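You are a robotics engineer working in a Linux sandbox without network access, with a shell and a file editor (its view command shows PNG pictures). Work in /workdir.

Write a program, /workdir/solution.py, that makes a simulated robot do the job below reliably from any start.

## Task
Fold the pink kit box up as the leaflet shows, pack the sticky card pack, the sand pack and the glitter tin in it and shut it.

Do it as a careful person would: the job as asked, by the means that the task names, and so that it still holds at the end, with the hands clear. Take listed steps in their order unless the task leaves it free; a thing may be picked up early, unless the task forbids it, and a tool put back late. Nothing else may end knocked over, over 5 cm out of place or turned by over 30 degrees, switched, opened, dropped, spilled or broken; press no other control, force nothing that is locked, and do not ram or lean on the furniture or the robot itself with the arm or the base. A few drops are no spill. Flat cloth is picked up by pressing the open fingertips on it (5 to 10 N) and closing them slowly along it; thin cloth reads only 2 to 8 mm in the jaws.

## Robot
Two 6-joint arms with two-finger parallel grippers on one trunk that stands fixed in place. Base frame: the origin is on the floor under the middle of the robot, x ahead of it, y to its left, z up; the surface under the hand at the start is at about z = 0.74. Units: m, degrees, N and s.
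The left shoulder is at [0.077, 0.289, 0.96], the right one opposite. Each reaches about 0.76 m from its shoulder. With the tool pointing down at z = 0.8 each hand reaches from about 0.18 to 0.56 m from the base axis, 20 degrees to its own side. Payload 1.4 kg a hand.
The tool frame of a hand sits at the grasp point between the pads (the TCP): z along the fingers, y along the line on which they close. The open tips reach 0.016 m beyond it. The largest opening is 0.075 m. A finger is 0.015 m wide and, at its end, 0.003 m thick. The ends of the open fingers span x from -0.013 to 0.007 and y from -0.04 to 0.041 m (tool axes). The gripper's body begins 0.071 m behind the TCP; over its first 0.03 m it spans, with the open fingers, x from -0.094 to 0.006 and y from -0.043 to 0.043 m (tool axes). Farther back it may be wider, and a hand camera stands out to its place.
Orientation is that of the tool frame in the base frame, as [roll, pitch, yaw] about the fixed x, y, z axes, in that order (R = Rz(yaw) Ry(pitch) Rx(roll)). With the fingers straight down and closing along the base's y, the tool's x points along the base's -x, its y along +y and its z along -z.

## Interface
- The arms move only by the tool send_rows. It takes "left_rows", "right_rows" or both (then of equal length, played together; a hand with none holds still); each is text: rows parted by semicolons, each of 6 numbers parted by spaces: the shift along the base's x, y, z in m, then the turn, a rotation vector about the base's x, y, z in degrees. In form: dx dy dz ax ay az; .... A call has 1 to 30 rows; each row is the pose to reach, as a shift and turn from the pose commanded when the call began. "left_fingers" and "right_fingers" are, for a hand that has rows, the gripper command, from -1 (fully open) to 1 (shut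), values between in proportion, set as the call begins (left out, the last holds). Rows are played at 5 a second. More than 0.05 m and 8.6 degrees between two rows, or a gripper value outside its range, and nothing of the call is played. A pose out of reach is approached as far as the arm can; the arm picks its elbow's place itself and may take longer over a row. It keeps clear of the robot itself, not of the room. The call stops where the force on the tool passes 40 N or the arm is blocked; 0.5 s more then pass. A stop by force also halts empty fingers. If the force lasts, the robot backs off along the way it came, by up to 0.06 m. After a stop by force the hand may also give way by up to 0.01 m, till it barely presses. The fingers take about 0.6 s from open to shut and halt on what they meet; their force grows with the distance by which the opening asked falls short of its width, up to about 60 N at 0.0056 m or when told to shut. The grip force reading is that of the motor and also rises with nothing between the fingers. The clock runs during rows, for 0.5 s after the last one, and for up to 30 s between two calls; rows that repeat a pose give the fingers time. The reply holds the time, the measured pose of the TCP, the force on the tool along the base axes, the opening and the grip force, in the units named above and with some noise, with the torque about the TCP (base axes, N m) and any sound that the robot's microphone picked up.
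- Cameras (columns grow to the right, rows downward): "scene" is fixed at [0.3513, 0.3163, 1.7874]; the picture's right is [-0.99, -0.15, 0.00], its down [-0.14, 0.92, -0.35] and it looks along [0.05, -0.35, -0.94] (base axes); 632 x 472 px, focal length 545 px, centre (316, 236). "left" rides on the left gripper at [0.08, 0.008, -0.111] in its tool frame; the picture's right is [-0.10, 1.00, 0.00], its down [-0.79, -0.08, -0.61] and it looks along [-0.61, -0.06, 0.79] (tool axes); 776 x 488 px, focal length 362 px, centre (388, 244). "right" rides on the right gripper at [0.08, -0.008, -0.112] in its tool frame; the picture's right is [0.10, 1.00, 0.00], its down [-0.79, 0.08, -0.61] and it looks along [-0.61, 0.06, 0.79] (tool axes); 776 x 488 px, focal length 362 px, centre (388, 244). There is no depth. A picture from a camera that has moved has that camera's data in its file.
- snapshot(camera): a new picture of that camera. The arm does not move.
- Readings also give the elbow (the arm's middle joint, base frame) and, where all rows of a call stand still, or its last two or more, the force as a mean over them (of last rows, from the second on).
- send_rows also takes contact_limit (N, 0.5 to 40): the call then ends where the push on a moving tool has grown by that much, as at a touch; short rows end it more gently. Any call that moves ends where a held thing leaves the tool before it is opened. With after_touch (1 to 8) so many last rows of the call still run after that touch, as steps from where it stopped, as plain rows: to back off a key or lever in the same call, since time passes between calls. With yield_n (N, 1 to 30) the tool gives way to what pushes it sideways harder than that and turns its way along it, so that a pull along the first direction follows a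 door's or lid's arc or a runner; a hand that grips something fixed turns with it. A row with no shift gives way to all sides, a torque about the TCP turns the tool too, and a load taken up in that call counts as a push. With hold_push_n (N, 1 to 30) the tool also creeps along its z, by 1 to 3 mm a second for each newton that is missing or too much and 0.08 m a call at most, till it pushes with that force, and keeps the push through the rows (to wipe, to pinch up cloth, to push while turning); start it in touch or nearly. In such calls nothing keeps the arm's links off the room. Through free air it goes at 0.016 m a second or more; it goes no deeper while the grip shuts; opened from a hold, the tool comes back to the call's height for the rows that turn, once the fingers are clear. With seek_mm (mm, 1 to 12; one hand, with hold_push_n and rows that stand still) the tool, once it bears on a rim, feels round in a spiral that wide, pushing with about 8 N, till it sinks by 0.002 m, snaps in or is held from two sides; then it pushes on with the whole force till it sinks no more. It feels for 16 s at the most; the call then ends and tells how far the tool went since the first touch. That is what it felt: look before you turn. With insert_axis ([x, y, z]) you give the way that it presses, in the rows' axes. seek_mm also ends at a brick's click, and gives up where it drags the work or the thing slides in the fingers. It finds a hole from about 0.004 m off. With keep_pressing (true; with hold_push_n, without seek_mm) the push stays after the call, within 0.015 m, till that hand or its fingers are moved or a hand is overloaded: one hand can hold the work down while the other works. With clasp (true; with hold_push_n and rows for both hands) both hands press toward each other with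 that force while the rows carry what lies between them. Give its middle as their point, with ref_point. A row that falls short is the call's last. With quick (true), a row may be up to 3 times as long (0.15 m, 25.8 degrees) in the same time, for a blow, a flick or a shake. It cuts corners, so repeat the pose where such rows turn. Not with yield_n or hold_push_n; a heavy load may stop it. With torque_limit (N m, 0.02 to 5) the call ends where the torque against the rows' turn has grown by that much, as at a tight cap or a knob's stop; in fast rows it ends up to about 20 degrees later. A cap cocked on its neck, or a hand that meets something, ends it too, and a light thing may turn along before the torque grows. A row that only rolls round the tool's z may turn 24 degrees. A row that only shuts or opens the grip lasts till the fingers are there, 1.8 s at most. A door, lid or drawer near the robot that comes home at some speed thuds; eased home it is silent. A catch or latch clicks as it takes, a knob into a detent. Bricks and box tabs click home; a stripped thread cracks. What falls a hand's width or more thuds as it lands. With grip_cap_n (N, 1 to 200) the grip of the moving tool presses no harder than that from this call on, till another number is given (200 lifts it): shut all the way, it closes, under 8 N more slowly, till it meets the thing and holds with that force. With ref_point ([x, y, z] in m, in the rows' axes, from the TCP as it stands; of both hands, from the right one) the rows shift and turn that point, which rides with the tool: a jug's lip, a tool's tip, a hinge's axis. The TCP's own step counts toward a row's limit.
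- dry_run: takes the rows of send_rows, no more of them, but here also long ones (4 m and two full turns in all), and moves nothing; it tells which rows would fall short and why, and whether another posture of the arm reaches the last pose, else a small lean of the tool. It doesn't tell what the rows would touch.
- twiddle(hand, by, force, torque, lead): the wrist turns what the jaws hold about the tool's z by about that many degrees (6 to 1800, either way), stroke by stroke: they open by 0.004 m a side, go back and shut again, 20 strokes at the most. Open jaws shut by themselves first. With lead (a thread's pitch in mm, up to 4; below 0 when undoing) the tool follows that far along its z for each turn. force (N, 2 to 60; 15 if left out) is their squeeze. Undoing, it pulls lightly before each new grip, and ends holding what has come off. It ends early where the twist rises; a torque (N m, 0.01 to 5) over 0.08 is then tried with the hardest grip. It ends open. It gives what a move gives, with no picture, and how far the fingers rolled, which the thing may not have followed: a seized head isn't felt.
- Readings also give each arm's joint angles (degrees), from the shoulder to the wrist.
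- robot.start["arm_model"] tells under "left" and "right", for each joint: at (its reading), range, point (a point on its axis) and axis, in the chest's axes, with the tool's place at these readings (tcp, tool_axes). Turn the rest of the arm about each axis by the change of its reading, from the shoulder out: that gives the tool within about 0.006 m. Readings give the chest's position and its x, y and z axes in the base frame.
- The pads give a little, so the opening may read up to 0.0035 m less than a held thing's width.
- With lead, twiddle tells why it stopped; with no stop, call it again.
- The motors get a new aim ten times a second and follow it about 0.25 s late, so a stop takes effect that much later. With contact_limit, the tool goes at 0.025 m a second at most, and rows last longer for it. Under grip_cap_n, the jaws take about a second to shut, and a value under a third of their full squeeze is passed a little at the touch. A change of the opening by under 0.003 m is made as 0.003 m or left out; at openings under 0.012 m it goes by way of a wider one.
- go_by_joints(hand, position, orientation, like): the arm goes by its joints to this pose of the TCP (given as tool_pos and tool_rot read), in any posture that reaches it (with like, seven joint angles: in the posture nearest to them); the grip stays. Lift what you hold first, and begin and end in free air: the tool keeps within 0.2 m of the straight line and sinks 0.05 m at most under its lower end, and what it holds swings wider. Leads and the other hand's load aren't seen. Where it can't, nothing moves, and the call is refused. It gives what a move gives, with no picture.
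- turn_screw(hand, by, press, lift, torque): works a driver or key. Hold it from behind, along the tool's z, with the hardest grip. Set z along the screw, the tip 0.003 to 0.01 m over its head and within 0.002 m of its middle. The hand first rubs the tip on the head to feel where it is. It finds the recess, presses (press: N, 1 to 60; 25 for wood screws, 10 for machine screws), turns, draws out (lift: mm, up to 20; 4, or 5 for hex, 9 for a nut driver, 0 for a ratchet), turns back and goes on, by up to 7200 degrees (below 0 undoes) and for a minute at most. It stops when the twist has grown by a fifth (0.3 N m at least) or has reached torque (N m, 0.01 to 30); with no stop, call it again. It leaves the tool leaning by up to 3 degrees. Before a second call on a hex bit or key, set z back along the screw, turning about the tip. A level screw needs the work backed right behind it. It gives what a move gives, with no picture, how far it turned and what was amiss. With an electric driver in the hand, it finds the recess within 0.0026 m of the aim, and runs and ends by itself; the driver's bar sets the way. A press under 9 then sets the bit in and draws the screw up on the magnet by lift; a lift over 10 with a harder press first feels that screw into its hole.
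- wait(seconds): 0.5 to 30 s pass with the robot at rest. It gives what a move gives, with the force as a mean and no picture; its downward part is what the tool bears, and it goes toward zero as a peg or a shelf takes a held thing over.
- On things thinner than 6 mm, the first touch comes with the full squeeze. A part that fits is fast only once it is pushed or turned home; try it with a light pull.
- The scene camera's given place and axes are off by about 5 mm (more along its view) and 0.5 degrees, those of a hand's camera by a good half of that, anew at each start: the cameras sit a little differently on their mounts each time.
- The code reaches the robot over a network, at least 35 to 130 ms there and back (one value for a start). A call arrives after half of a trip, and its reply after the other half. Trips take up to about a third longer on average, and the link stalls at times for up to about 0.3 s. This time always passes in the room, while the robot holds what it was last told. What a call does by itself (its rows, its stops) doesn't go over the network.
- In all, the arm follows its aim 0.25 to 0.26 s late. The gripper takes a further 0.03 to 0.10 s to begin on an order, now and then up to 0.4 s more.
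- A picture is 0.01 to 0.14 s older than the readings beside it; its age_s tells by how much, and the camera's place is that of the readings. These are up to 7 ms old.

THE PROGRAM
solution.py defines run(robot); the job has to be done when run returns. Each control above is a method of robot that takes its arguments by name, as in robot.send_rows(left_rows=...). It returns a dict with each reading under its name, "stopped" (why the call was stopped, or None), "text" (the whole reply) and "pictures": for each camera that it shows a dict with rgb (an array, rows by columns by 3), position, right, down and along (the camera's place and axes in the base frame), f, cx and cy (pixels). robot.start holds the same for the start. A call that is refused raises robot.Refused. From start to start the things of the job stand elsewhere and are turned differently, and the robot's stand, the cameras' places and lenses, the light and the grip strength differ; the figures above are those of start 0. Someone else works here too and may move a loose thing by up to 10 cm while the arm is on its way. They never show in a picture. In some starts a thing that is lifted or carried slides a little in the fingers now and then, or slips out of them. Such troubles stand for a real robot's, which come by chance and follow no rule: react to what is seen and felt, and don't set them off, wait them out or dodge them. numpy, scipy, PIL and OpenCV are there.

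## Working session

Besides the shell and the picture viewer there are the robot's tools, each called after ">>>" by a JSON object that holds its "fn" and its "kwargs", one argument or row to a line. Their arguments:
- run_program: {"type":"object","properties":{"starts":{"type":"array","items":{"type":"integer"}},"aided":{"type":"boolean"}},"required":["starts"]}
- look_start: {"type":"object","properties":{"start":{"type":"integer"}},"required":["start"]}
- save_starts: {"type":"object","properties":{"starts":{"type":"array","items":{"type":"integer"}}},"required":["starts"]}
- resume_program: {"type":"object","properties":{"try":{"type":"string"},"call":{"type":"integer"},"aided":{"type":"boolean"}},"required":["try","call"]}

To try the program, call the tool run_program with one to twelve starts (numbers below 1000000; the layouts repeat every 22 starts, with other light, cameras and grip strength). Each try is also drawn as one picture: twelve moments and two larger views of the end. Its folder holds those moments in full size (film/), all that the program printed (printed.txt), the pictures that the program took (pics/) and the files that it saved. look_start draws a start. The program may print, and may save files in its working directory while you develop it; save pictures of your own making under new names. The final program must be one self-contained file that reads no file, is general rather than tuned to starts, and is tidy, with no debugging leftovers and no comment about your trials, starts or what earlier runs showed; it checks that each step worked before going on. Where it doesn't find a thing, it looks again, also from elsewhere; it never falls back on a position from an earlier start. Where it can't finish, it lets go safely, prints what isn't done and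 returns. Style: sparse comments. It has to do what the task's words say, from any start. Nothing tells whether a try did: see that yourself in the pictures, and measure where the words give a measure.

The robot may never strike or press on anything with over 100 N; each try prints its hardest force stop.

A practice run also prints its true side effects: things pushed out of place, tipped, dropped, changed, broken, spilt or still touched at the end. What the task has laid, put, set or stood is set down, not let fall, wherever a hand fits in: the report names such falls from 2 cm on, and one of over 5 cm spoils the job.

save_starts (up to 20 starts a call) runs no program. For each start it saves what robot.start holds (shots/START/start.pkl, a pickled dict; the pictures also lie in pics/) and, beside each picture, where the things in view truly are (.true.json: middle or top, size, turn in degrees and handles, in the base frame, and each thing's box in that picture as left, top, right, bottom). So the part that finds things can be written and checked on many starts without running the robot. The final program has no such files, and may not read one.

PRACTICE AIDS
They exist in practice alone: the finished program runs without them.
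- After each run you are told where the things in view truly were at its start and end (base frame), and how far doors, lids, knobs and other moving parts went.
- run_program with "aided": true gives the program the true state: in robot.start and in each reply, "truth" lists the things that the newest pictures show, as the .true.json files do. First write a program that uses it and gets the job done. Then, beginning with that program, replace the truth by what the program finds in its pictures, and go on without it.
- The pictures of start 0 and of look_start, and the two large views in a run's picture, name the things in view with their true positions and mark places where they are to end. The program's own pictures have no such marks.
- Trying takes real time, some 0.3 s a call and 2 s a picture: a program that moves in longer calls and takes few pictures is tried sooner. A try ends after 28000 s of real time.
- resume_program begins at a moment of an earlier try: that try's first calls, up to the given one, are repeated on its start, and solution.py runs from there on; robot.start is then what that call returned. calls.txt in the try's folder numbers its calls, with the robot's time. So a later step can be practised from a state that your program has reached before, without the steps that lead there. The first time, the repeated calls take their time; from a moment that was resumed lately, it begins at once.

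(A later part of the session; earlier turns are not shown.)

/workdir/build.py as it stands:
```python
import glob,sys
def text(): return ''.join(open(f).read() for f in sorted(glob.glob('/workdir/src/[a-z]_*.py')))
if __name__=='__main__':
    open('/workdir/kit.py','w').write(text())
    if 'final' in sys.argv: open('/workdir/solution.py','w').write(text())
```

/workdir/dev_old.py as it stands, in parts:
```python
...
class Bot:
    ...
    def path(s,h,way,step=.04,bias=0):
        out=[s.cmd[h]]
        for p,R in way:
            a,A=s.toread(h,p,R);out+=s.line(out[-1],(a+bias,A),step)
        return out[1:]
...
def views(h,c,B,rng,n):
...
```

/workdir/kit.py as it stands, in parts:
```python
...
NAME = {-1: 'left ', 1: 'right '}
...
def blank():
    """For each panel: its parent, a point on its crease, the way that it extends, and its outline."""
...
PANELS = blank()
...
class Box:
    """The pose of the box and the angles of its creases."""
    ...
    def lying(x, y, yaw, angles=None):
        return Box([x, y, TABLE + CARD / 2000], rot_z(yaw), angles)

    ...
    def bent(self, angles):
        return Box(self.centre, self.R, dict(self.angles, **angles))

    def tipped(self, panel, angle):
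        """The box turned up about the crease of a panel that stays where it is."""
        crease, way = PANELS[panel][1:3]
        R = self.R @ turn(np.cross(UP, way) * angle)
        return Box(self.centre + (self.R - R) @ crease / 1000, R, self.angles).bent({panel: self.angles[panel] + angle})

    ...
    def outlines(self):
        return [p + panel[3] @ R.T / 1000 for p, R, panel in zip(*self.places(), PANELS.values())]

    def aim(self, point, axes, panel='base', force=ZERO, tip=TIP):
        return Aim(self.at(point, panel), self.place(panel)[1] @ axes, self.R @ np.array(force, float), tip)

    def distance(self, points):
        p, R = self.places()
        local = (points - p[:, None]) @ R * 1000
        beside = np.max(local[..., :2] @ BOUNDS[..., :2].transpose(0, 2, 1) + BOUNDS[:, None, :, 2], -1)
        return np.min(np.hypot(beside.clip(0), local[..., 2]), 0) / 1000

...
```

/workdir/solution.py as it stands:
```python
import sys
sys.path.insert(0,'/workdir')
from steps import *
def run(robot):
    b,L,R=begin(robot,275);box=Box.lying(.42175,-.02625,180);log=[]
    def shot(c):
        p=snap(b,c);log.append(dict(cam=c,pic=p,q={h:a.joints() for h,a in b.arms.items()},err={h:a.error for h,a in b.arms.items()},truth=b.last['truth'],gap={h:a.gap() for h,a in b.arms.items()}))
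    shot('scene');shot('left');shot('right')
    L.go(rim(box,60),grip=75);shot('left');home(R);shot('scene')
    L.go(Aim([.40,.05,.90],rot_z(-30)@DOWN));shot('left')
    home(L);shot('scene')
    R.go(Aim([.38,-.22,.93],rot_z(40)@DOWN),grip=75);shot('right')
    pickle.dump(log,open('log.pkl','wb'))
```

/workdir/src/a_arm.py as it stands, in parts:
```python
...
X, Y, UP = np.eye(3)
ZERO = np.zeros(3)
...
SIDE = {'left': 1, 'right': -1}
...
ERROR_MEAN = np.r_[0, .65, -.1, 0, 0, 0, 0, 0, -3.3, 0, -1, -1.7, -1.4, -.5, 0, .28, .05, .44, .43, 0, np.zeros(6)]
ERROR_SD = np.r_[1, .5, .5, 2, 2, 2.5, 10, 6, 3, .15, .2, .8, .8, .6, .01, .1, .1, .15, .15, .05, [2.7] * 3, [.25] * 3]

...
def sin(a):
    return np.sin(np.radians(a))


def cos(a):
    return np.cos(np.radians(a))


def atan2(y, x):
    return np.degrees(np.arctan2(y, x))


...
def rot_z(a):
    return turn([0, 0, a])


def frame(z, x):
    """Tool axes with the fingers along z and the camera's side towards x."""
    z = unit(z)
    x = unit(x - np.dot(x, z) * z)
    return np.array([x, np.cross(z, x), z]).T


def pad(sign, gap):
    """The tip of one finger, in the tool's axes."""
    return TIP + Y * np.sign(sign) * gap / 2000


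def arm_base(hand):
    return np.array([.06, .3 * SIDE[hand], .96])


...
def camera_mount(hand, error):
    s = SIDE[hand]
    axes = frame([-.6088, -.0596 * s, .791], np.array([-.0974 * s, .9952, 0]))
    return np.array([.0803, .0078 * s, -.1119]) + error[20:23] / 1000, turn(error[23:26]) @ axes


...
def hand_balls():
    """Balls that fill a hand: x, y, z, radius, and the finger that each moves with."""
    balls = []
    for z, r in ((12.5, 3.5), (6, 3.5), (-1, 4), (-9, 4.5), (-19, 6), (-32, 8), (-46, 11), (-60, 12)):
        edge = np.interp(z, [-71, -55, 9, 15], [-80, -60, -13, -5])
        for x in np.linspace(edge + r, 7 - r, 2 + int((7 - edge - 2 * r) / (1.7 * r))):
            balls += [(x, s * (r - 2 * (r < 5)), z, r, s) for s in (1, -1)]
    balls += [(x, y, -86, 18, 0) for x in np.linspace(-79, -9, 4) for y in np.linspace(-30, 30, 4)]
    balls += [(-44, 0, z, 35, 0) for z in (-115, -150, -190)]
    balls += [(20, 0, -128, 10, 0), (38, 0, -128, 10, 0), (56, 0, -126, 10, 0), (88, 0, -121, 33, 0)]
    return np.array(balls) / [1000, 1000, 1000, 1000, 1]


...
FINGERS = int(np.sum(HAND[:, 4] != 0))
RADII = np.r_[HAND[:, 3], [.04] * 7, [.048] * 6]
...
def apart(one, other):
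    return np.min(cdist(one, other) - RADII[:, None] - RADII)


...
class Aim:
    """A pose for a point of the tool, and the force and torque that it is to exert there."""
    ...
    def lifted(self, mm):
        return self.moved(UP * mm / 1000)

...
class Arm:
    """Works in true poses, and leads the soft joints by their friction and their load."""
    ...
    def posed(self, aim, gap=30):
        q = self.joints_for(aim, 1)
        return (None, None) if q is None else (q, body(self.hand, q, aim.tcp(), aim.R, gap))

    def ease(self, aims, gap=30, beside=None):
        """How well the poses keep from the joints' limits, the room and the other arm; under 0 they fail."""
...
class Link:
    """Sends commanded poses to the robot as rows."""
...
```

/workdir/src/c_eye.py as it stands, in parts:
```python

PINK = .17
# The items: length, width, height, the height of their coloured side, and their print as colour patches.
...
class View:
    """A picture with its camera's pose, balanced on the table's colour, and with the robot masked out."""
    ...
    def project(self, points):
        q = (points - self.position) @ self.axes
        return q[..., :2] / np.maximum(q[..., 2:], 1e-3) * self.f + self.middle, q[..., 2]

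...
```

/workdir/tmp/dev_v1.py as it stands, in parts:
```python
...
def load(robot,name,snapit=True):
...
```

View /workdir/tmp/a.png

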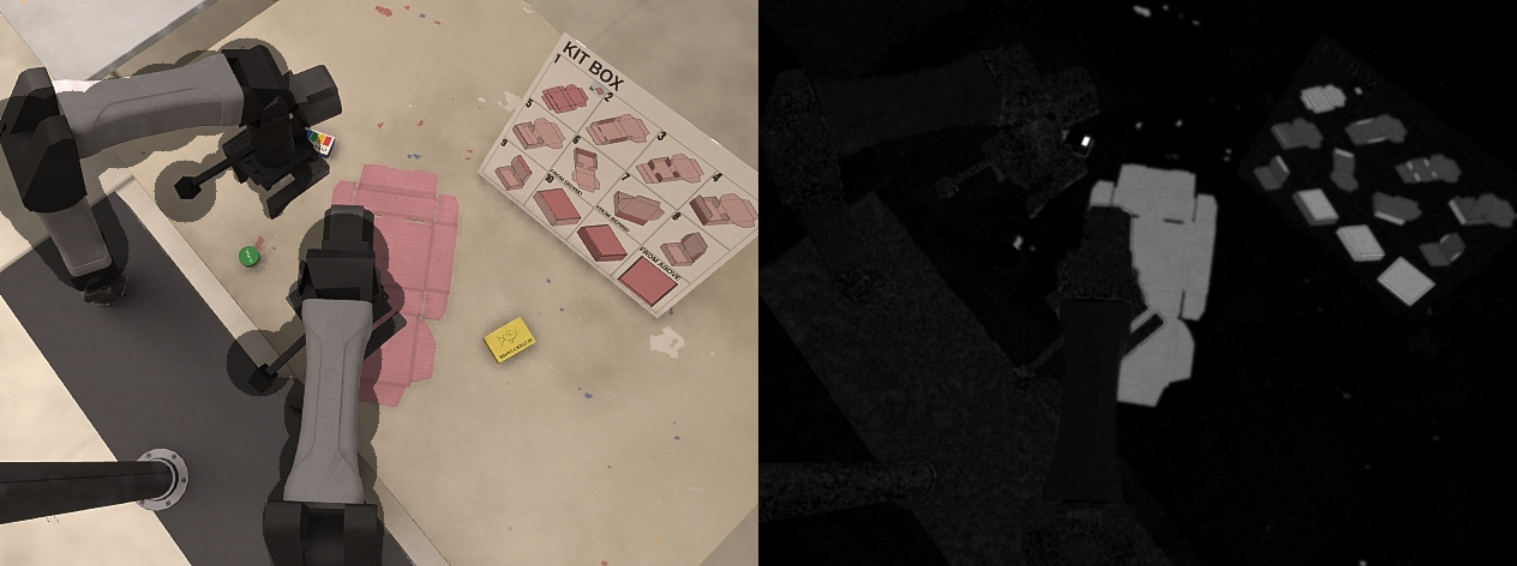

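```bash
cd /workdir; sed -i 's/^PINK = .17/PINK = .112/' src/c_eye.py; sed -i 's/(88, 0, -121, 33, 0)/(86, 0, -119, 28, 0)/' src/a_arm.py
cat >> src/c_eye.py <<'E'


def finger_tips(views, expected):
    """The pixels of the open fingers' tips, which stay dark in all the views."""
    light = np.max([view.light for view in views], 0)
    tips = []
    for u, v in np.round(expected).astype(int):
        patch = cv2.resize(light[v - 30:v + 45, u - 35:u + 35], None, fx=4, fy=4, interpolation=cv2.INTER_CUBIC)
        dark = patch < (np.percentile(patch, 4) + np.percentile(patch[:140], 40)) / 2
        _, labels, stats, _ = cv2.connectedComponentsWithStats(dark.astype('u1'))
        rows, columns = np.nonzero(labels == 1 + np.argmax(stats[1:, 4]))
        end = rows < rows.min() + 24
        tips.append((np.array([columns[end].mean(), rows[end].mean()]) - 1.5) / 4 + [u - 35, v - 30])
    return np.array(tips)
E
python3 build.py; cat > tmp/t2.py <<'E'
import sys;sys.path.insert(0,'/workdir')
from kit import *
import pickle,json,time
np.set_printoptions(precision=1,suppress=True,linewidth=200)
D={h:[] for h in SIDE};im=[]
for s in range(22):
    S=pickle.load(open('shots/%d/start.pkl'%s,'rb'))
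    for h in SIDE:
        p=S['pictures'][h];v=View(p,*camera_mount(h,ERROR_MEAN),np.zeros((0,3)),[],np.array([170.,160,145]))
        e=v.project(np.array([[.003,-.0385,.0135],[.003,.0385,.0135]]))[0];t=finger_tips([v],e)
        D[h].append(((t-e)*362/v.f).ravel());
        if s<8:
            for (u,w),(a,b) in zip(e.round().astype(int),t):
                x=cv2.resize(p['rgb'][w-30:w+45,u-35:u+35,::-1],None,fx=2.6,fy=2.6).copy();cv2.circle(x,(int((a-u+35.5)*2.6),int((b-w+30.5)*2.6)),2,(0,255,0),-1);im.append(x)
for h in SIDE: print(h);print(np.array(D[h]).T);print(np.median(D[h],0),np.mean(D[h],0),np.std(D[h],0))
cv2.imwrite('tmp/a.png',np.vstack([np.hstack(im[i:i+8]) for i in range(0,32,8)]))
E
python3 tmp/t2.py
```

```text
left
[[  0.9   0.7   1.7   7.5   0.7   1.9  -0.5  -5.6  -4.6  -5.    0.5  -6.7  -7.4  -5.   -3.1  -0.6  -9.2   5.9  -7.3  -5.1  -4.4  -3. ]
 [-11.4  -6.1  -3.2 -11.6  -2.8  -3.4 -10.1   1.4 -10.1  -5.1  -5.7  -7.6  -9.9  -5.1  -6.9  -0.1  -7.1  -2.1  -7.9  -4.9  -2.9  -1.9]
 [  6.8   8.3   2.6   7.2   0.4  15.2   1.4  22.4   3.2  -8.8   9.7   0.5   1.5   1.7   2.2   1.6  -4.2   3.7   0.9   0.9  -8.5   3.1]
 [-11.8  -6.3  -3.  -12.5  -2.2  -3.7 -11.5 -27.3 -10.5  -4.3  -7.3  -8.  -10.7  -5.3  -7.3  -1.   -7.5  -2.   -7.8  -4.8  -3.5  -2.5]]
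[-3.  -5.4  2.  -6.8] [-2.2 -5.7  3.3 -7.3] [4.3 3.5 6.7 5.5]
right
[[  4.2  -2.8  -7.4  -5.8  -6.   -7.7  -4.8   1.5   3.2  -2.9  -0.8  -0.1  -6.7  -3.8   1.1   3.4   0.9   0.5   0.7  -2.8   0.8   1.8]
 [ -7.   -8.3 -12.2  -5.5  -6.5 -12.4   2.3  -5.8   1.7  -1.6  -5.8  -7.2  -5.2  -3.6  -3.5  -4.3  -6.   -4.2  -8.   -8.   -4.   -6.7]
 [ 13.6  -0.6   1.2   0.9   8.6   6.1   2.    6.   10.6   2.5  -5.2   4.1  -1.1   0.3   4.6   1.4  11.6   7.4   2.1   6.4   5.2   2.2]
 [ -6.7  -7.1 -10.9  -4.8  -4.1 -10.6   4.3  -5.1   2.9  -1.4  -6.1  -7.1  -4.4  -2.4  -3.4  -4.1  -4.6  -4.6  -7.1  -8.4  -3.4  -6.1]]
[-0.4 -5.8  3.3 -4.7] [-1.5 -5.5  4.1 -4.8] [3.6 3.5 4.4 3.5]
```

View /workdir/tmp/a.png

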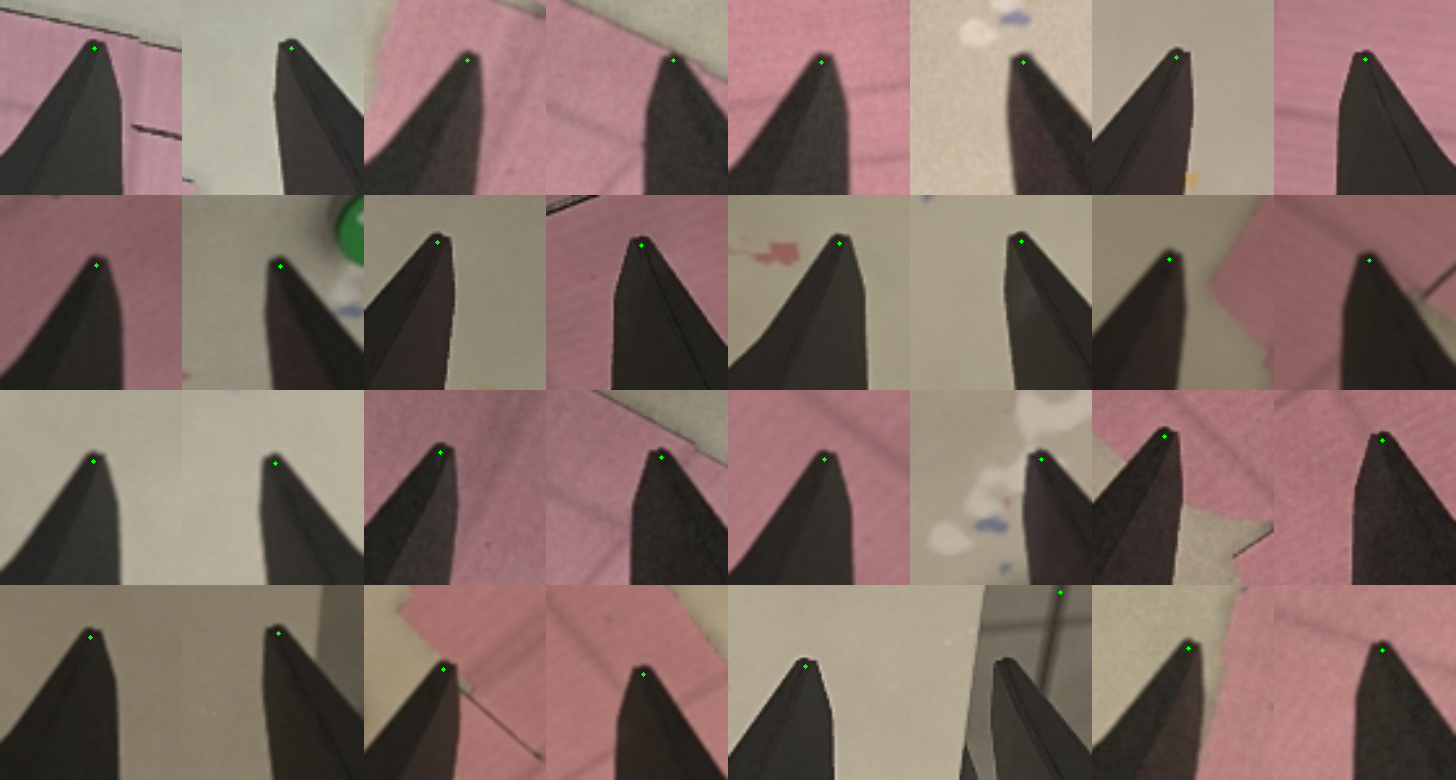

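```bash
cd /workdir; sed -i 's/\[2.7\] \* 3/[1.9] * 3/' src/a_arm.py
cat > src/d_poses.py <<'E'


def astride(box, panel, angle, camera, lean, along=0, out=22, force=ZERO):
    """The fingers on both faces of a panel; the camera is on that side along its crease, and leans to it."""
    _, crease, way, _ = PANELS[panel]
    line = abs(np.cross(UP, way))
    axes = frame(-way * cos(lean) - line * camera * sin(lean), line * camera)
    return box.bent({panel: angle}).aim(crease + way * out + line * along, axes, panel, force)


def over_side(s, camera, lean, tilt):
    """Tool axes that point down and, by the tilt, inwards over a side of the blank."""
    return frame(-(s * X * sin(tilt) + UP * cos(tilt)) * cos(lean) - Y * camera * sin(lean), Y * camera)


def on_edge(box, s, camera, lean, point, tilt=8, force=ZERO):
    """The outer finger's lowest corner at a point."""
    axes = over_side(s, camera, lean, tilt)
    return box.aim(point, axes, force=force, tip=pad(axes[0, 1] * s, 75) + X * lean / 6000)


def swung(s, angle, radius):
    """A point of the blank when that side is lifted about the other side's crease."""
    return np.array([s * (radius * cos(angle) - 76.5), 0, radius * sin(angle)])


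def lever_poses(box, s, camera, lean):
    side = NAME[s] + 'side'
    return [on_edge(box, s, camera, lean, swung(s, 0, 205)), on_edge(box, s, camera, lean, swung(s, 26, 197), 4),
            on_edge(box, s, camera, lean, swung(s, 1, 218), 40),
            astride(box.tipped(NAME[-s] + 'side', 33), side, 12, camera, lean), astride(box, side, 88, camera, lean)]


def leaning(hand, at, tilt, azimuth, roll):
    """Tool axes that lean from the vertical, with the azimuth and the roll reckoned from the way the arm points."""
    outwards = atan2(*(at - arm_base(hand))[1::-1])
    way = rot_z(outwards + azimuth) @ X
    return frame(way * sin(tilt) - UP * cos(tilt), rot_z(outwards + roll) @ -X)
E
python3 build.py; cat > tmp/t3.py <<'E'
import sys;sys.path.insert(0,'/workdir')
from kit import *
import pickle,json,time
np.set_printoptions(precision=1,suppress=True,linewidth=200)
class Rb:pass
r=Rb();r.start=pickle.load(open('shots/0/start.pkl','rb'));link=Link(r);A={h:Arm(link,h) for h in SIDE}
def plan(box,leans):
    W=[]
    for h,s,cam,lean in product(SIDE,(1,-1),(1,-1),leans):
        P=lever_poses(box,s,cam,lean);W.append((A[h].ease(P,75),h,s,cam,lean,P))
    W.sort(key=lambda w:-w[0]);best=(-99,)
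    for e,h,s,cam,lean,P in W[:5]:
        if e<max(best[0],-5): break
        H=A['left' if h=='right' else 'right'];bodies=[A[h].posed(p,75)[1] for p in P[:4]];up=box.tipped(NAME[-s]+'side',33)
        for y,(t,az),roll in product((-40,0,40),[(0,0)]+list(product((18,36),(-90,-45,0,45,90))),(-60,0,60)):
            at=box.at((-s*93,y,1.2));a=Aim(at,leaning(H.hand,at,t,az,roll));v=min(e,H.ease([a,a.lifted(40)],0))
            if v<=best[0]: continue
            pts=H.posed(a,0)[1];v=min(v,min(500*apart(pts,b)-5 for b in bodies),500*np.min((up.distance(pts)-RADII)[FINGERS:]))
            if v>best[0]: best=(v,round(e),h,s,cam,lean,y,t,az,roll)
    return best
for s in range(22):
    t=[t for t in json.load(open('shots/%d/pics/000_scene.true.json'%s))['things'] if t['name']=='pink kit box'][0]
    box=Box.lying(*t['centre'][:2],t['yaw']);t0=time.time();O=np.vstack(box.outlines())
    print(s,t['centre'][:2],t['yaw'],'x %.2f %.2f'%(O[:,0].min(),O[:,0].max()),*['%.0f %s'%(b[0],b[1:]) for b in (plan(box,(15,)),plan(box,(-15,0,15,30)))],'%.1f'%(time.time()-t0))
E
python3 tmp/t3.py; python3 -c "
import json
for s in (0,1,5,9):
    print([(t['name'],t['centre'],t.get('size')) for t in json.load(open('shots/%d/pics/000_scene.true.json'%s))['things'] if 'pink' not in t['name']])"
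```

```text
0 [0.51, -0.084] -17.0 x 0.37 0.68 -99 () -4 (-4, 'left', -1, -1, -15, -40, 18, 0, 0) 0.1
1 [0.416, -0.038] -92.0 x 0.25 0.70 -4 (-4, 'left', -1, -1, 15, -40, 0, 0, -60) -4 (-4, 'left', -1, -1, 0, -40, 0, 0, -60) 0.6
2 [0.457, 0.055] -57.0 x 0.28 0.72 -4 (-4, 'left', -1, -1, 15, -40, 0, 0, -60) -4 (-4, 'left', -1, 1, -15, -40, 0, 0, 60) 0.4
3 [0.337, -0.063] -117.0 x 0.16 0.61 -99 () -4 (-4, 'left', -1, -1, 0, -40, 18, 45, 60) 0.1
4 [0.506, -0.074] -25.0 x 0.35 0.70 -99 () -4 (-4, 'left', -1, 1, 30, -40, 18, -45, 0) 0.2
5 [0.474, 0.082] 131.0 x 0.23 0.64 -4 (-4, 'left', 1, 1, 15, -40, 36, 0, -60) -4 (-4, 'left', 1, 1, -15, -40, 36, 0, -60) 0.3
6 [0.474, -0.116] -41.0 x 0.31 0.70 -99 () -4 (-4, 'left', -1, 1, 30, -40, 0, 0, -60) 0.2
7 [0.505, -0.118] -10.0 x 0.37 0.65 -99 () -99 () 0.0
8 [0.433, 0.008] -87.0 x 0.26 0.71 -4 (-4, 'left', -1, -1, 15, -40, 0, 0, -60) -4 (-4, 'left', -1, -1, 0, -40, 0, 0, -60) 0.6
9 [0.41, 0.013] -61.0 x 0.23 0.68 -4 (-4, 'left', -1, -1, 15, -40, 0, 0, -60) -4 (-4, 'left', -1, 1, 0, -40, 0, 0, -60) 0.6
10 [0.395, -0.048] 69.0 x 0.12 0.57 -4 (-4, 'left', 1, 1, 15, -40, 0, 0, -60) -4 (-4, 'left', 1, 1, 0, -40, 0, 0, -60) 0.6
11 [0.396, -0.165] 69.0 x 0.12 0.57 -4 (-4, 'right', -1, 1, 15, -40, 18, 0, 60) -4 (-4, 'right', -1, 1, -15, -40, 18, 0, 60) 0.3
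12 [0.45, -0.124] -113.0 x 0.27 0.73 -4 (-4, 'right', 1, -1, 15, -40, 18, -45, -60) -4 (-4, 'left', -1, -1, 30, -40, 0, 0, -60) 0.3
13 [0.397, -0.122] 29.0 x 0.20 0.55 -99 () -4 (-4, 'right', -1, -1, 30, -40, 36, -45, -60) 0.1
14 [0.481, 0.011] -132.0 x 0.31 0.72 -4 (-4, 'right', 1, 1, 15, -40, 0, 0, -60) -4 (-4, 'right', 1, 1, 0, -40, 0, 0, -60) 0.4
15 [0.498, 0.073] 99.0 x 0.21 0.67 -4 (-4, 'left', 1, 1, 15, -40, 18, 0, -60) -4 (-4, 'left', 1, 1, 0, -40, 18, 0, -60) 0.3
16 [0.35, 0.002] -87.0 x 0.18 0.63 -4 (-4, 'left', -1, -1, 15, -40, 0, 0, -60) -4 (-4, 'left', -1, -1, -15, -40, 0, 0, -60) 0.6
17 [0.483, -0.165] -11.0 x 0.35 0.63 -99 () -99 () 0.1
18 [0.361, -0.016] -93.0 x 0.19 0.64 -4 (-4, 'left', -1, -1, 15, -40, 0, 0, -60) -4 (-4, 'left', -1, -1, -15, -40, 0, 0, -60) 0.6
19 [0.377, -0.002] -74.0 x 0.20 0.66 -4 (-4, 'left', -1, -1, 15, -40, 0, 0, -60) -4 (-4, 'left', -1, -1, -15, -40, 0, 0, -60) 0.6
20 [0.417, -0.015] 107.0 x 0.14 0.59 -4 (-4, 'left', 1, 1, 15, -40, 0, 0, -60) -4 (-4, 'left', 1, 1, -15, -40, 0, 0, -60) 0.6
21 [0.31, -0.125] -78.0 x 0.14 0.59 -4 (-4, 'right', 1, -1, 15, 0, 36, -90, 60) -4 (-4, 'right', 1, -1, -15, 0, 36, -90, 60) 0.3
[('sticky card pack', [0.283, -0.243, 0.748], [0.076, 0.052, 0.016]), ('sand pack', [0.356, 0.245, 0.749], [0.088, 0.04, 0.018]), ('glitter tin', [0.323, 0.147, 0.749], [0.037, 0.037, 0.019])]
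[('sticky card pack', [0.37, -0.352, 0.748], [0.076, 0.052, 0.016]), ('sand pack', [0.609, 0.262, 0.749], [0.088, 0.04, 0.018]), ('glitter tin', [0.383, 0.231, 0.749], [0.037, 0.037, 0.019])]
[('sticky card pack', [0.524, -0.185, 0.748], [0.076, 0.052, 0.016]), ('sand pack', [0.502, 0.346, 0.749], [0.088, 0.04, 0.018]), ('glitter tin', [0.271, 0.233, 0.749], [0.037, 0.037, 0.019])]
[('sticky card pack', [0.312, -0.217, 0.748], [0.076, 0.052, 0.016]), ('sand pack', [0.271, 0.337, 0.749], [0.088, 0.04, 0.018]), ('glitter tin', [0.356, 0.254, 0.749], [0.037, 0.037, 0.019])]
```

```bash
cd /workdir; ls; ls src tmp | head -80; wc -l src/*.py steps.py poses.py dev.py; cat build.py
```

```text
__pycache__
blank.py
build.py
core.py
dev.py
dev_old.py
feas.py
film.py
kin.py
kit.py
mock.py
model.py
o.sh
old
pics
poses.py
runs
shots
solution.py
src
start0
steps.py
tmp
tools_m.py
src:
a_arm.py
b_box.py
c_eye.py
d_poses.py

tmp:
a.png
b.png
ba.py
cal.py
cal2.py
cal3.py
dev_v1.py
f.py
f1.py
f2.py
fit0.pkl
fit16.pkl
fit9.pkl
g.py
it.py
k.py
m.png
o.py
o2.png
o5.png
o7.png
out.txt
s0.pkl
s1.pkl
scan.py
st
steps_v1.py
t1.py
t2.py
t3.py
  437 src/a_arm.py
  142 src/b_box.py
  257 src/c_eye.py
   38 src/d_poses.py
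  315 steps.py
   21 poses.py
   50 dev.py
 1260 total
import glob,sys
def text(): return ''.join(open(f).read() for f in sorted(glob.glob('/workdir/src/[a-z]_*.py')))
if __name__=='__main__':
    open('/workdir/kit.py','w').write(text())
    if 'final' in sys.argv: open('/workdir/solution.py','w').write(text())
```

```bash
cd /workdir; cat src/a_arm.py
```

```text
"""Folds the kit box, packs it and shuts it."""
import re
from itertools import product

import cv2
import numpy as np
from scipy.spatial.distance import cdist
from scipy.spatial.transform import Rotation

TABLE = 0.74
X, Y, UP = np.eye(3)
ZERO = np.zeros(3)
DOWN = np.diag([-1., 1, -1])
TIP = np.array([.0015, 0, .014])
SIDE = {'left': 1, 'right': -1}
LIMITS = np.array([[-148, 173], [-88, 118], [16, 175], [-88, 88], [2, 178], [-118, 118.]])
STIFFNESS = np.array([4.4, 7.1, 4.4, .39, .33, .18])
FRICTION = np.array([.08, .24, .14, .45, .55, .62])
FLEX = np.array([.01, .028, .01, .44, .43, .1])
FLANGE = np.array([[0, 0, 1.], [0, 1, 0], [-1, 0, 0]])
# An arm's errors: joint offsets, base shift, base tilt, link lengths, sag, camera shift, camera turn.
ERROR_MEAN = np.r_[0, .65, -.1, 0, 0, 0, 0, 0, -3.3, 0, -1, -1.7, -1.4, -.5, 0, .28, .05, .44, .43, 0, np.zeros(6)]
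ERROR_SD = np.r_[1, .5, .5, 2, 2, 2.5, 10, 6, 3, .15, .2, .8, .8, .6, .01, .1, .1, .15, .15, .05, [1.9] * 3, [.25] * 3]


class Failed(Exception):
    pass


class Slipped(Failed):
    pass


def sin(a):
    return np.sin(np.radians(a))


def cos(a):
    return np.cos(np.radians(a))


def atan2(y, x):
    return np.degrees(np.arctan2(y, x))


def wrap(a):
    return (a + 180) % 360 - 180


def norm(v):
    return np.sqrt(np.sum(np.square(v), -1))


def unit(v):
    return np.asarray(v, float) / (norm(v)[..., None] + 1e-12)


def dot(a, b):
    return np.sum(a * b, -1)


def turn(v):
    return cv2.Rodrigues(np.radians(np.asarray(v, float)))[0]


def turn_of(R):
    return np.degrees(Rotation.from_matrix(R).as_rotvec())


def rot_x(a):
    return turn([a, 0, 0])


def rot_y(a):
    return turn([0, a, 0])


def rot_z(a):
    return turn([0, 0, a])


def frame(z, x):
    """Tool axes with the fingers along z and the camera's side towards x."""
    z = unit(z)
    x = unit(x - np.dot(x, z) * z)
    return np.array([x, np.cross(z, x), z]).T


def pad(sign, gap):
    """The tip of one finger, in the tool's axes."""
    return TIP + Y * np.sign(sign) * gap / 2000


def arm_base(hand):
    return np.array([.06, .3 * SIDE[hand], .96])


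def chain(hand, q, link=ZERO):
    """The joints' points and axes, and the tool's pose."""
    s, base = SIDE[hand], arm_base(hand)
    R0 = rot_z(-s * q[0])
    shoulder = base + R0[:, 0] * .02
    R1 = R0 @ rot_y(q[1])
    elbow = shoulder + R1[:, 2] * (.264 + link[0])
    R2 = R1 @ rot_y(q[2] - 90)
    fore = elbow + R2 @ [.245 + link[1], 0, .06 + .24 * link[1]]
    R3 = R2 @ rot_y(q[3])
    wrist = fore + R3[:, 0] * (.074 + link[2])
    R4 = R3 @ rot_z(s * (q[4] - 90))
    R5 = R4 @ rot_x(-s * q[5])
    points = np.array([base, shoulder, elbow, fore, wrist, wrist])
    axes = np.array([-s * UP, R0[:, 1], R0[:, 1], R0[:, 1], s * R3[:, 2], -s * R4[:, 0]])
    return points, axes, wrist + R5 @ [.1663, 0, -.044], R5 @ FLANGE


def inverse(hand, p, R):
    s = SIDE[hand]
    w = p - .1663 * R[:, 2] - .044 * R[:, 0] - arm_base(hand)
    yaw = atan2(w[1], w[0])
    z = rot_z(-yaw) @ R[:, 2]
    pitch, swing = atan2(-z[2], z[0]), atan2(z[1], np.hypot(z[0], z[2]))
    M = (rot_z(yaw) @ rot_y(pitch) @ rot_z(swing)).T @ R @ FLANGE.T
    r, u = np.hypot(w[0], w[1]) - .02 - .074 * cos(pitch), w[2] + .074 * sin(pitch)
    upper, fore = .264, np.hypot(.245, .06)
    c = (r * r + u * u - upper ** 2 - fore ** 2) / (2 * upper * fore)
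    if abs(c) > 1:
        return None
    bend = np.degrees(np.arccos(c))
    shoulder = atan2(r, u) - atan2(fore * sin(bend), upper + fore * c)
    elbow = bend + atan2(.06, .245)
    return np.array([-s * yaw, shoulder, elbow, pitch - shoulder - elbow + 90, 90 + s * swing,
                     -s * atan2(M[2, 1], M[1, 1])])


def levers(hand, q, point):
    """The joints' torques for each newton at a point of the tool."""
    points, axes, p, R = chain(hand, q)
    return np.cross(axes, p + R @ point - points)


def gravity(hand, q):
    P, A, p, R = chain(hand, q)
    masses = [(1.47, (P[1] + P[2]) / 2), (.98, (P[2] + P[3]) / 2),
              (.47, P[3] + (P[4] - P[3]) * .676 + SIDE[hand] * A[4] * .03),
              (.4, P[4] + R[:, 2] * .01), (.7, p - R @ [.035, 0, .09])]
    torque = np.zeros(6)
    for j, (mass, centre) in enumerate(masses, 2):
        d = centre - P[:j]
        torque[:j] -= 9.81 * mass * (A[:j, 0] * d[:, 1] - A[:j, 1] * d[:, 0])
    return torque / [1, 10, 5, 1, 1, 1]


def true_pose(hand, q, error):
    p, R = chain(hand, q + error[:6] + error[14:20] * gravity(hand, q), error[11:14] / 1000)[2:]
    tilt = turn([error[9], error[10], 0])
    return arm_base(hand) + tilt @ (p - arm_base(hand)) + error[6:9] / 1000, tilt @ R


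def camera_mount(hand, error):
    s = SIDE[hand]
    axes = frame([-.6088, -.0596 * s, .791], np.array([-.0974 * s, .9952, 0]))
    return np.array([.0803, .0078 * s, -.1119]) + error[20:23] / 1000, turn(error[23:26]) @ axes


def camera_pose(hand, q, error):
    (p, R), (at, axes) = true_pose(hand, q, error), camera_mount(hand, error)
    return p + R @ at, R @ axes


def hand_balls():
    """Balls that fill a hand: x, y, z, radius, and the finger that each moves with."""
    balls = []
    for z, r in ((12.5, 3.5), (6, 3.5), (-1, 4), (-9, 4.5), (-19, 6), (-32, 8), (-46, 11), (-60, 12)):
        edge = np.interp(z, [-71, -55, 9, 15], [-80, -60, -13, -5])
        for x in np.linspace(edge + r, 7 - r, 2 + int((7 - edge - 2 * r) / (1.7 * r))):
            balls += [(x, s * (r - 2 * (r < 5)), z, r, s) for s in (1, -1)]
    balls += [(x, y, -86, 18, 0) for x in np.linspace(-79, -9, 4) for y in np.linspace(-30, 30, 4)]
    balls += [(-44, 0, z, 35, 0) for z in (-115, -150, -190)]
    balls += [(20, 0, -128, 10, 0), (38, 0, -128, 10, 0), (56, 0, -126, 10, 0), (86, 0, -119, 28, 0)]
    return np.array(balls) / [1000, 1000, 1000, 1000, 1]


HAND = hand_balls()
FINGERS = int(np.sum(HAND[:, 4] != 0))
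RADII = np.r_[HAND[:, 3], [.04] * 7, [.048] * 6]


def body(hand, q, p, R, gap):
    """The middles of the balls that fill the hand and the arm."""
    joints = chain(hand, q)[0]
    t = np.linspace(0, 1, 6)[:, None]
    return np.vstack([p + (HAND[:, :3] + np.outer(HAND[:, 4], Y) * gap / 2000) @ R.T, joints[4],
                      joints[3] + (joints[2] - joints[3]) * t, joints[2] + (joints[1] - joints[2]) * t])


def apart(one, other):
    return np.min(cdist(one, other) - RADII[:, None] - RADII)


def room(points):
    """For each ball, its distance from the robot's stand, its trunk and the leaflet's end of the table."""
    x, y, z = points.T
    stand = np.maximum(x - .18, z - .92)
    trunk = np.maximum(x - .14, abs(y) - .16)
    return np.min([stand, trunk, .73 - x], 0) - RADII


class Aim:
    """A pose for a point of the tool, and the force and torque that it is to exert there."""

    def __init__(self, p, R, force=ZERO, point=TIP, torque=ZERO):
        self.p, self.R, self.point = np.array(p, float), R, np.array(point, float)
        self.force, self.torque = np.array(force, float), np.array(torque, float)

    def tcp(self):
        return self.p - self.R @ self.point

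    def moved(self, shift=ZERO, force=ZERO):
        return Aim(self.p + shift, self.R, force, self.point)

    def lifted(self, mm):
        return self.moved(UP * mm / 1000)

    def back(self, mm):
        return self.moved(-self.R[:, 2] * mm / 1000)

    def pressing(self, newtons):
        return self.moved(force=-UP * newtons)

    def rows_to(self, end, step):
        p = self.tcp() + self.R @ end.point
        rows = max(norm(end.p - p) / step, norm(end.tcp() - self.tcp()) / .04,
                   norm(turn_of(end.R @ self.R.T)) / 6.5, norm(end.force - self.force) / 5)
        return max(1, int(np.ceil(rows - 1e-3)))

    def towards(self, end, rows):
        p, v = self.tcp() + self.R @ end.point, turn_of(end.R @ self.R.T)
        return [Aim(p + (end.p - p) * t, turn(v * t) @ self.R, self.force + (end.force - self.force) * t, end.point,
                    self.torque + (end.torque - self.torque) * t) for t in np.arange(1, rows + 1) / rows]


class Arm:
    """Works in true poses, and leads the soft joints by their friction and their load."""

    def __init__(self, link, hand):
        self.link, self.hand = link, hand
        self.error = ERROR_MEAN.copy()
        self.command = self.reading()
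        self.forget()

    def forget(self):
        self.wanted, self.lead = self.joints(), np.zeros(6)
        self.aim = Aim(*true_pose(self.hand, self.wanted, self.error), point=ZERO)

    def reading(self):
        last = self.link.last
        return (np.array(last[self.hand + '_tool_pos'], float),
                Rotation.from_euler('xyz', last[self.hand + '_tool_rot'], degrees=True).as_matrix())

    def joints(self):
        coarse = np.delete(self.link.last[self.hand + '_joint angles'], 2)
        fine = inverse(self.hand, *self.reading())
        return fine if fine is not None and abs(fine - coarse).max() < 1 else coarse

    def gap(self):
        return self.link.last[self.hand + '_finger_gap'] * 1000

    def force(self):
        """The force that the tool exerts, from how far the joints trail their command."""
        q, commanded = self.joints(), inverse(self.hand, *self.command)
        if commanded is None:
            return ZERO
        A = levers(self.hand, q, self.aim.point) / (STIFFNESS * FRICTION)[:, None]
        return np.linalg.lstsq(A, (commanded - q - self.lead) / FRICTION, rcond=None)[0]

    def flexed(self):
        q = self.joints()
        return q - FLEX * (levers(self.hand, q, self.aim.point) @ self.force()) * (norm(self.aim.force) > 1)

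    def where(self):
        p, R = true_pose(self.hand, self.flexed(), self.error)
        return p + R @ self.aim.point

    def body(self, q=None, gap=None):
        q = self.flexed() if q is None else q
        return body(self.hand, q, *true_pose(self.hand, q, self.error), self.gap() if gap is None else gap)

    def joints_for(self, aim, rounds=3):
        p, R = aim.tcp(), aim.R
        for _ in range(rounds):
            q = inverse(self.hand, p, R)
            if q is None:
                return None
            at, axes = true_pose(self.hand, q, self.error)
            p, R = p + aim.tcp() - at, aim.R @ axes.T @ R
        return inverse(self.hand, p, R)

    def solve(self, aim):
        q = self.joints_for(aim, 2)
        if q is None or np.any(q < LIMITS[:, 0]) or np.any(q > LIMITS[:, 1]):
            self.forget()
            raise Failed('a pose is out of the %s hand\'s reach' % self.hand)
        return q

    def posed(self, aim, gap=30):
        q = self.joints_for(aim, 1)
        return (None, None) if q is None else (q, body(self.hand, q, aim.tcp(), aim.R, gap))

    def ease(self, aims, gap=30, beside=None):
        """How well the poses keep from the joints' limits, the room and the other arm; under 0 they fail."""
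        worst = 99
        for aim in aims:
            q, points = self.posed(aim, gap)
            if q is None:
                return -99
            worst = min(worst, np.min(q - LIMITS[:, 0]) - 2, np.min(LIMITS[:, 1] - q) - 2, q[2] - 22,
                        500 * np.min(room(points)), 1000 * np.min((points[:, 2] - RADII)[FINGERS:] - TABLE),
                        99 if beside is None else 500 * apart(points, beside) - 5)
            if worst < -10:
                break
        return worst

    def loaded(self, q, aim):
        torque = levers(self.hand, q, aim.point) @ aim.force + chain(self.hand, q)[1] @ aim.torque
        return chain(self.hand, q + self.lead + torque * (1 / STIFFNESS + FLEX))[2:]

    def plan(self, end, rows):
        poses = []
        for self.aim in self.aim.towards(end, rows):
            q = self.solve(self.aim)
            self.lead = np.clip(self.lead + 2 * (q - self.wanted), -FRICTION, FRICTION)
            self.wanted = q
            poses.append(self.loaded(q, self.aim))
        return poses

    def move(self, *aims, step=.04, grip=None, **options):
        poses = [pose for aim in aims for pose in self.plan(aim, self.aim.rows_to(aim, step))]
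        self.link.play({self: poses}, {self: grip}, **options)

    def settle(self):
        bias = np.zeros(6)
        for _ in range(2):
            miss = self.wanted - self.joints()
            if norm(np.radians(miss) @ levers(self.hand, self.wanted, self.aim.point)) < .0007:
                break
            off = abs(miss) > .3 * FRICTION
            same = off & (self.lead * miss > .9 * FRICTION * abs(miss))
            bias += np.clip(miss, -FRICTION, FRICTION) * same
            self.lead = np.where(off, FRICTION * np.sign(miss), self.lead)
            self.link.play({self: [self.loaded(self.wanted + bias, self.aim)]})

    def grip(self, gap, **options):
        self.link.play({self: [self.command] * 3}, {self: gap}, **options)

    def follow(self, route, aim, grip=None, **options):
        poses = []
        for q in route:
            start, self.wanted = self.wanted, q
            self.lead = np.clip(2 * (q - start), -FRICTION, FRICTION)
            reach = norm(chain(self.hand, q)[2] - chain(self.hand, start)[2])
            rows = int(max(abs(q - start).max() / 6.5, reach / .04)) + 1
            poses += poses[-1:] + [chain(self.hand, start + (q - start) * t + self.lead)[2:]
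                                   for t in np.arange(1, rows + 1) / rows]
        self.aim = aim
        self.link.play({self: poses}, {self: grip}, **options)


class Link:
    """Sends commanded poses to the robot as rows."""

    def __init__(self, robot):
        self.robot, self.last, self.sounds = robot, robot.start, ''

    def wait(self, seconds):
        self.heard(self.robot.wait(seconds=seconds))

    def heard(self, reply):
        self.last = reply
        self.sounds += str(reply.get('heard') or '')

    def play(self, paths, grips=None, holding=False, **options):
        """Unless the hand is to be holding something, it goes on where a thing leaves the fingers."""
        paths = {arm: self.divided([arm.command] + path) for arm, path in paths.items()}
        while any(paths.values()):
            count = min(30, max(map(len, paths.values())))
            call = dict(options)
            for arm, path in paths.items():
                part = (path + (path[-1:] or [arm.command]) * count)[:count]
                p0, R0 = arm.command
                call[arm.hand + '_rows'] = '; '.join(
                    '%.5f %.5f %.5f %.3f %.3f %.3f' % (*(p - p0), *turn_of(R @ R0.T)) for p, R in part)
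                if (grips or {}).get(arm) is not None:
                    call[arm.hand + '_fingers'] = float(np.clip(1 - grips[arm] / 37.5, -1, 1))
                arm.command = part[-1]
            self.heard(self.robot.send_rows(**call))
            stopped = self.last['stopped'] or ''
            if not stopped and 'short by' not in self.last['text']:
                paths = {arm: path[count:] for arm, path in paths.items()}
                continue
            ends = {arm: arm.command for arm in paths}
            for arm in paths:
                arm.command = arm.reading()
            row = re.search(r'row (\d+)', stopped)
            if 'left the tool' in stopped and row and not holding:
                paths = {arm: self.divided([arm.command] + (path[int(row.group(1)):] or [ends[arm]]))
                         for arm, path in paths.items()}
                continue
            for arm in paths:
                if not stopped:
                    self.anchor(arm)
                arm.forget()
            raise (Slipped if 'left the tool' in stopped else Failed)(stopped or 'the arm fell short of a pose')

    def anchor(self, arm):
        """Makes the commanded pose known again."""
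        p, R = arm.reading()
        self.heard(self.robot.go_by_joints(
            hand=arm.hand, position=list(p + UP * .01), orientation=list(self.last[arm.hand + '_tool_rot']),
            like=list(self.last[arm.hand + '_joint angles'])))
        arm.command = p + UP * .01, R

    @staticmethod
    def divided(poses):
        out = []
        for (p0, R0), (p1, R1) in zip(poses, poses[1:]):
            v = turn_of(R1 @ R0.T)
            rows = int(max(norm(p1 - p0) / .048, norm(v) / 8.3)) + 1
            out += [(p0 + (p1 - p0) * k / rows, turn(v * k / rows) @ R0) for k in range(1, rows + 1)]
        return out

    def together(self, one, other, pairs, step=.04, grip=None):
        paths = {one: [], other: []}
        for a, b in pairs:
            rows = max(one.aim.rows_to(a, step), other.aim.rows_to(b, step))
            paths[one] += one.plan(a, rows)
            paths[other] += other.plan(b, rows)
        self.play(paths, {one: grip})
```

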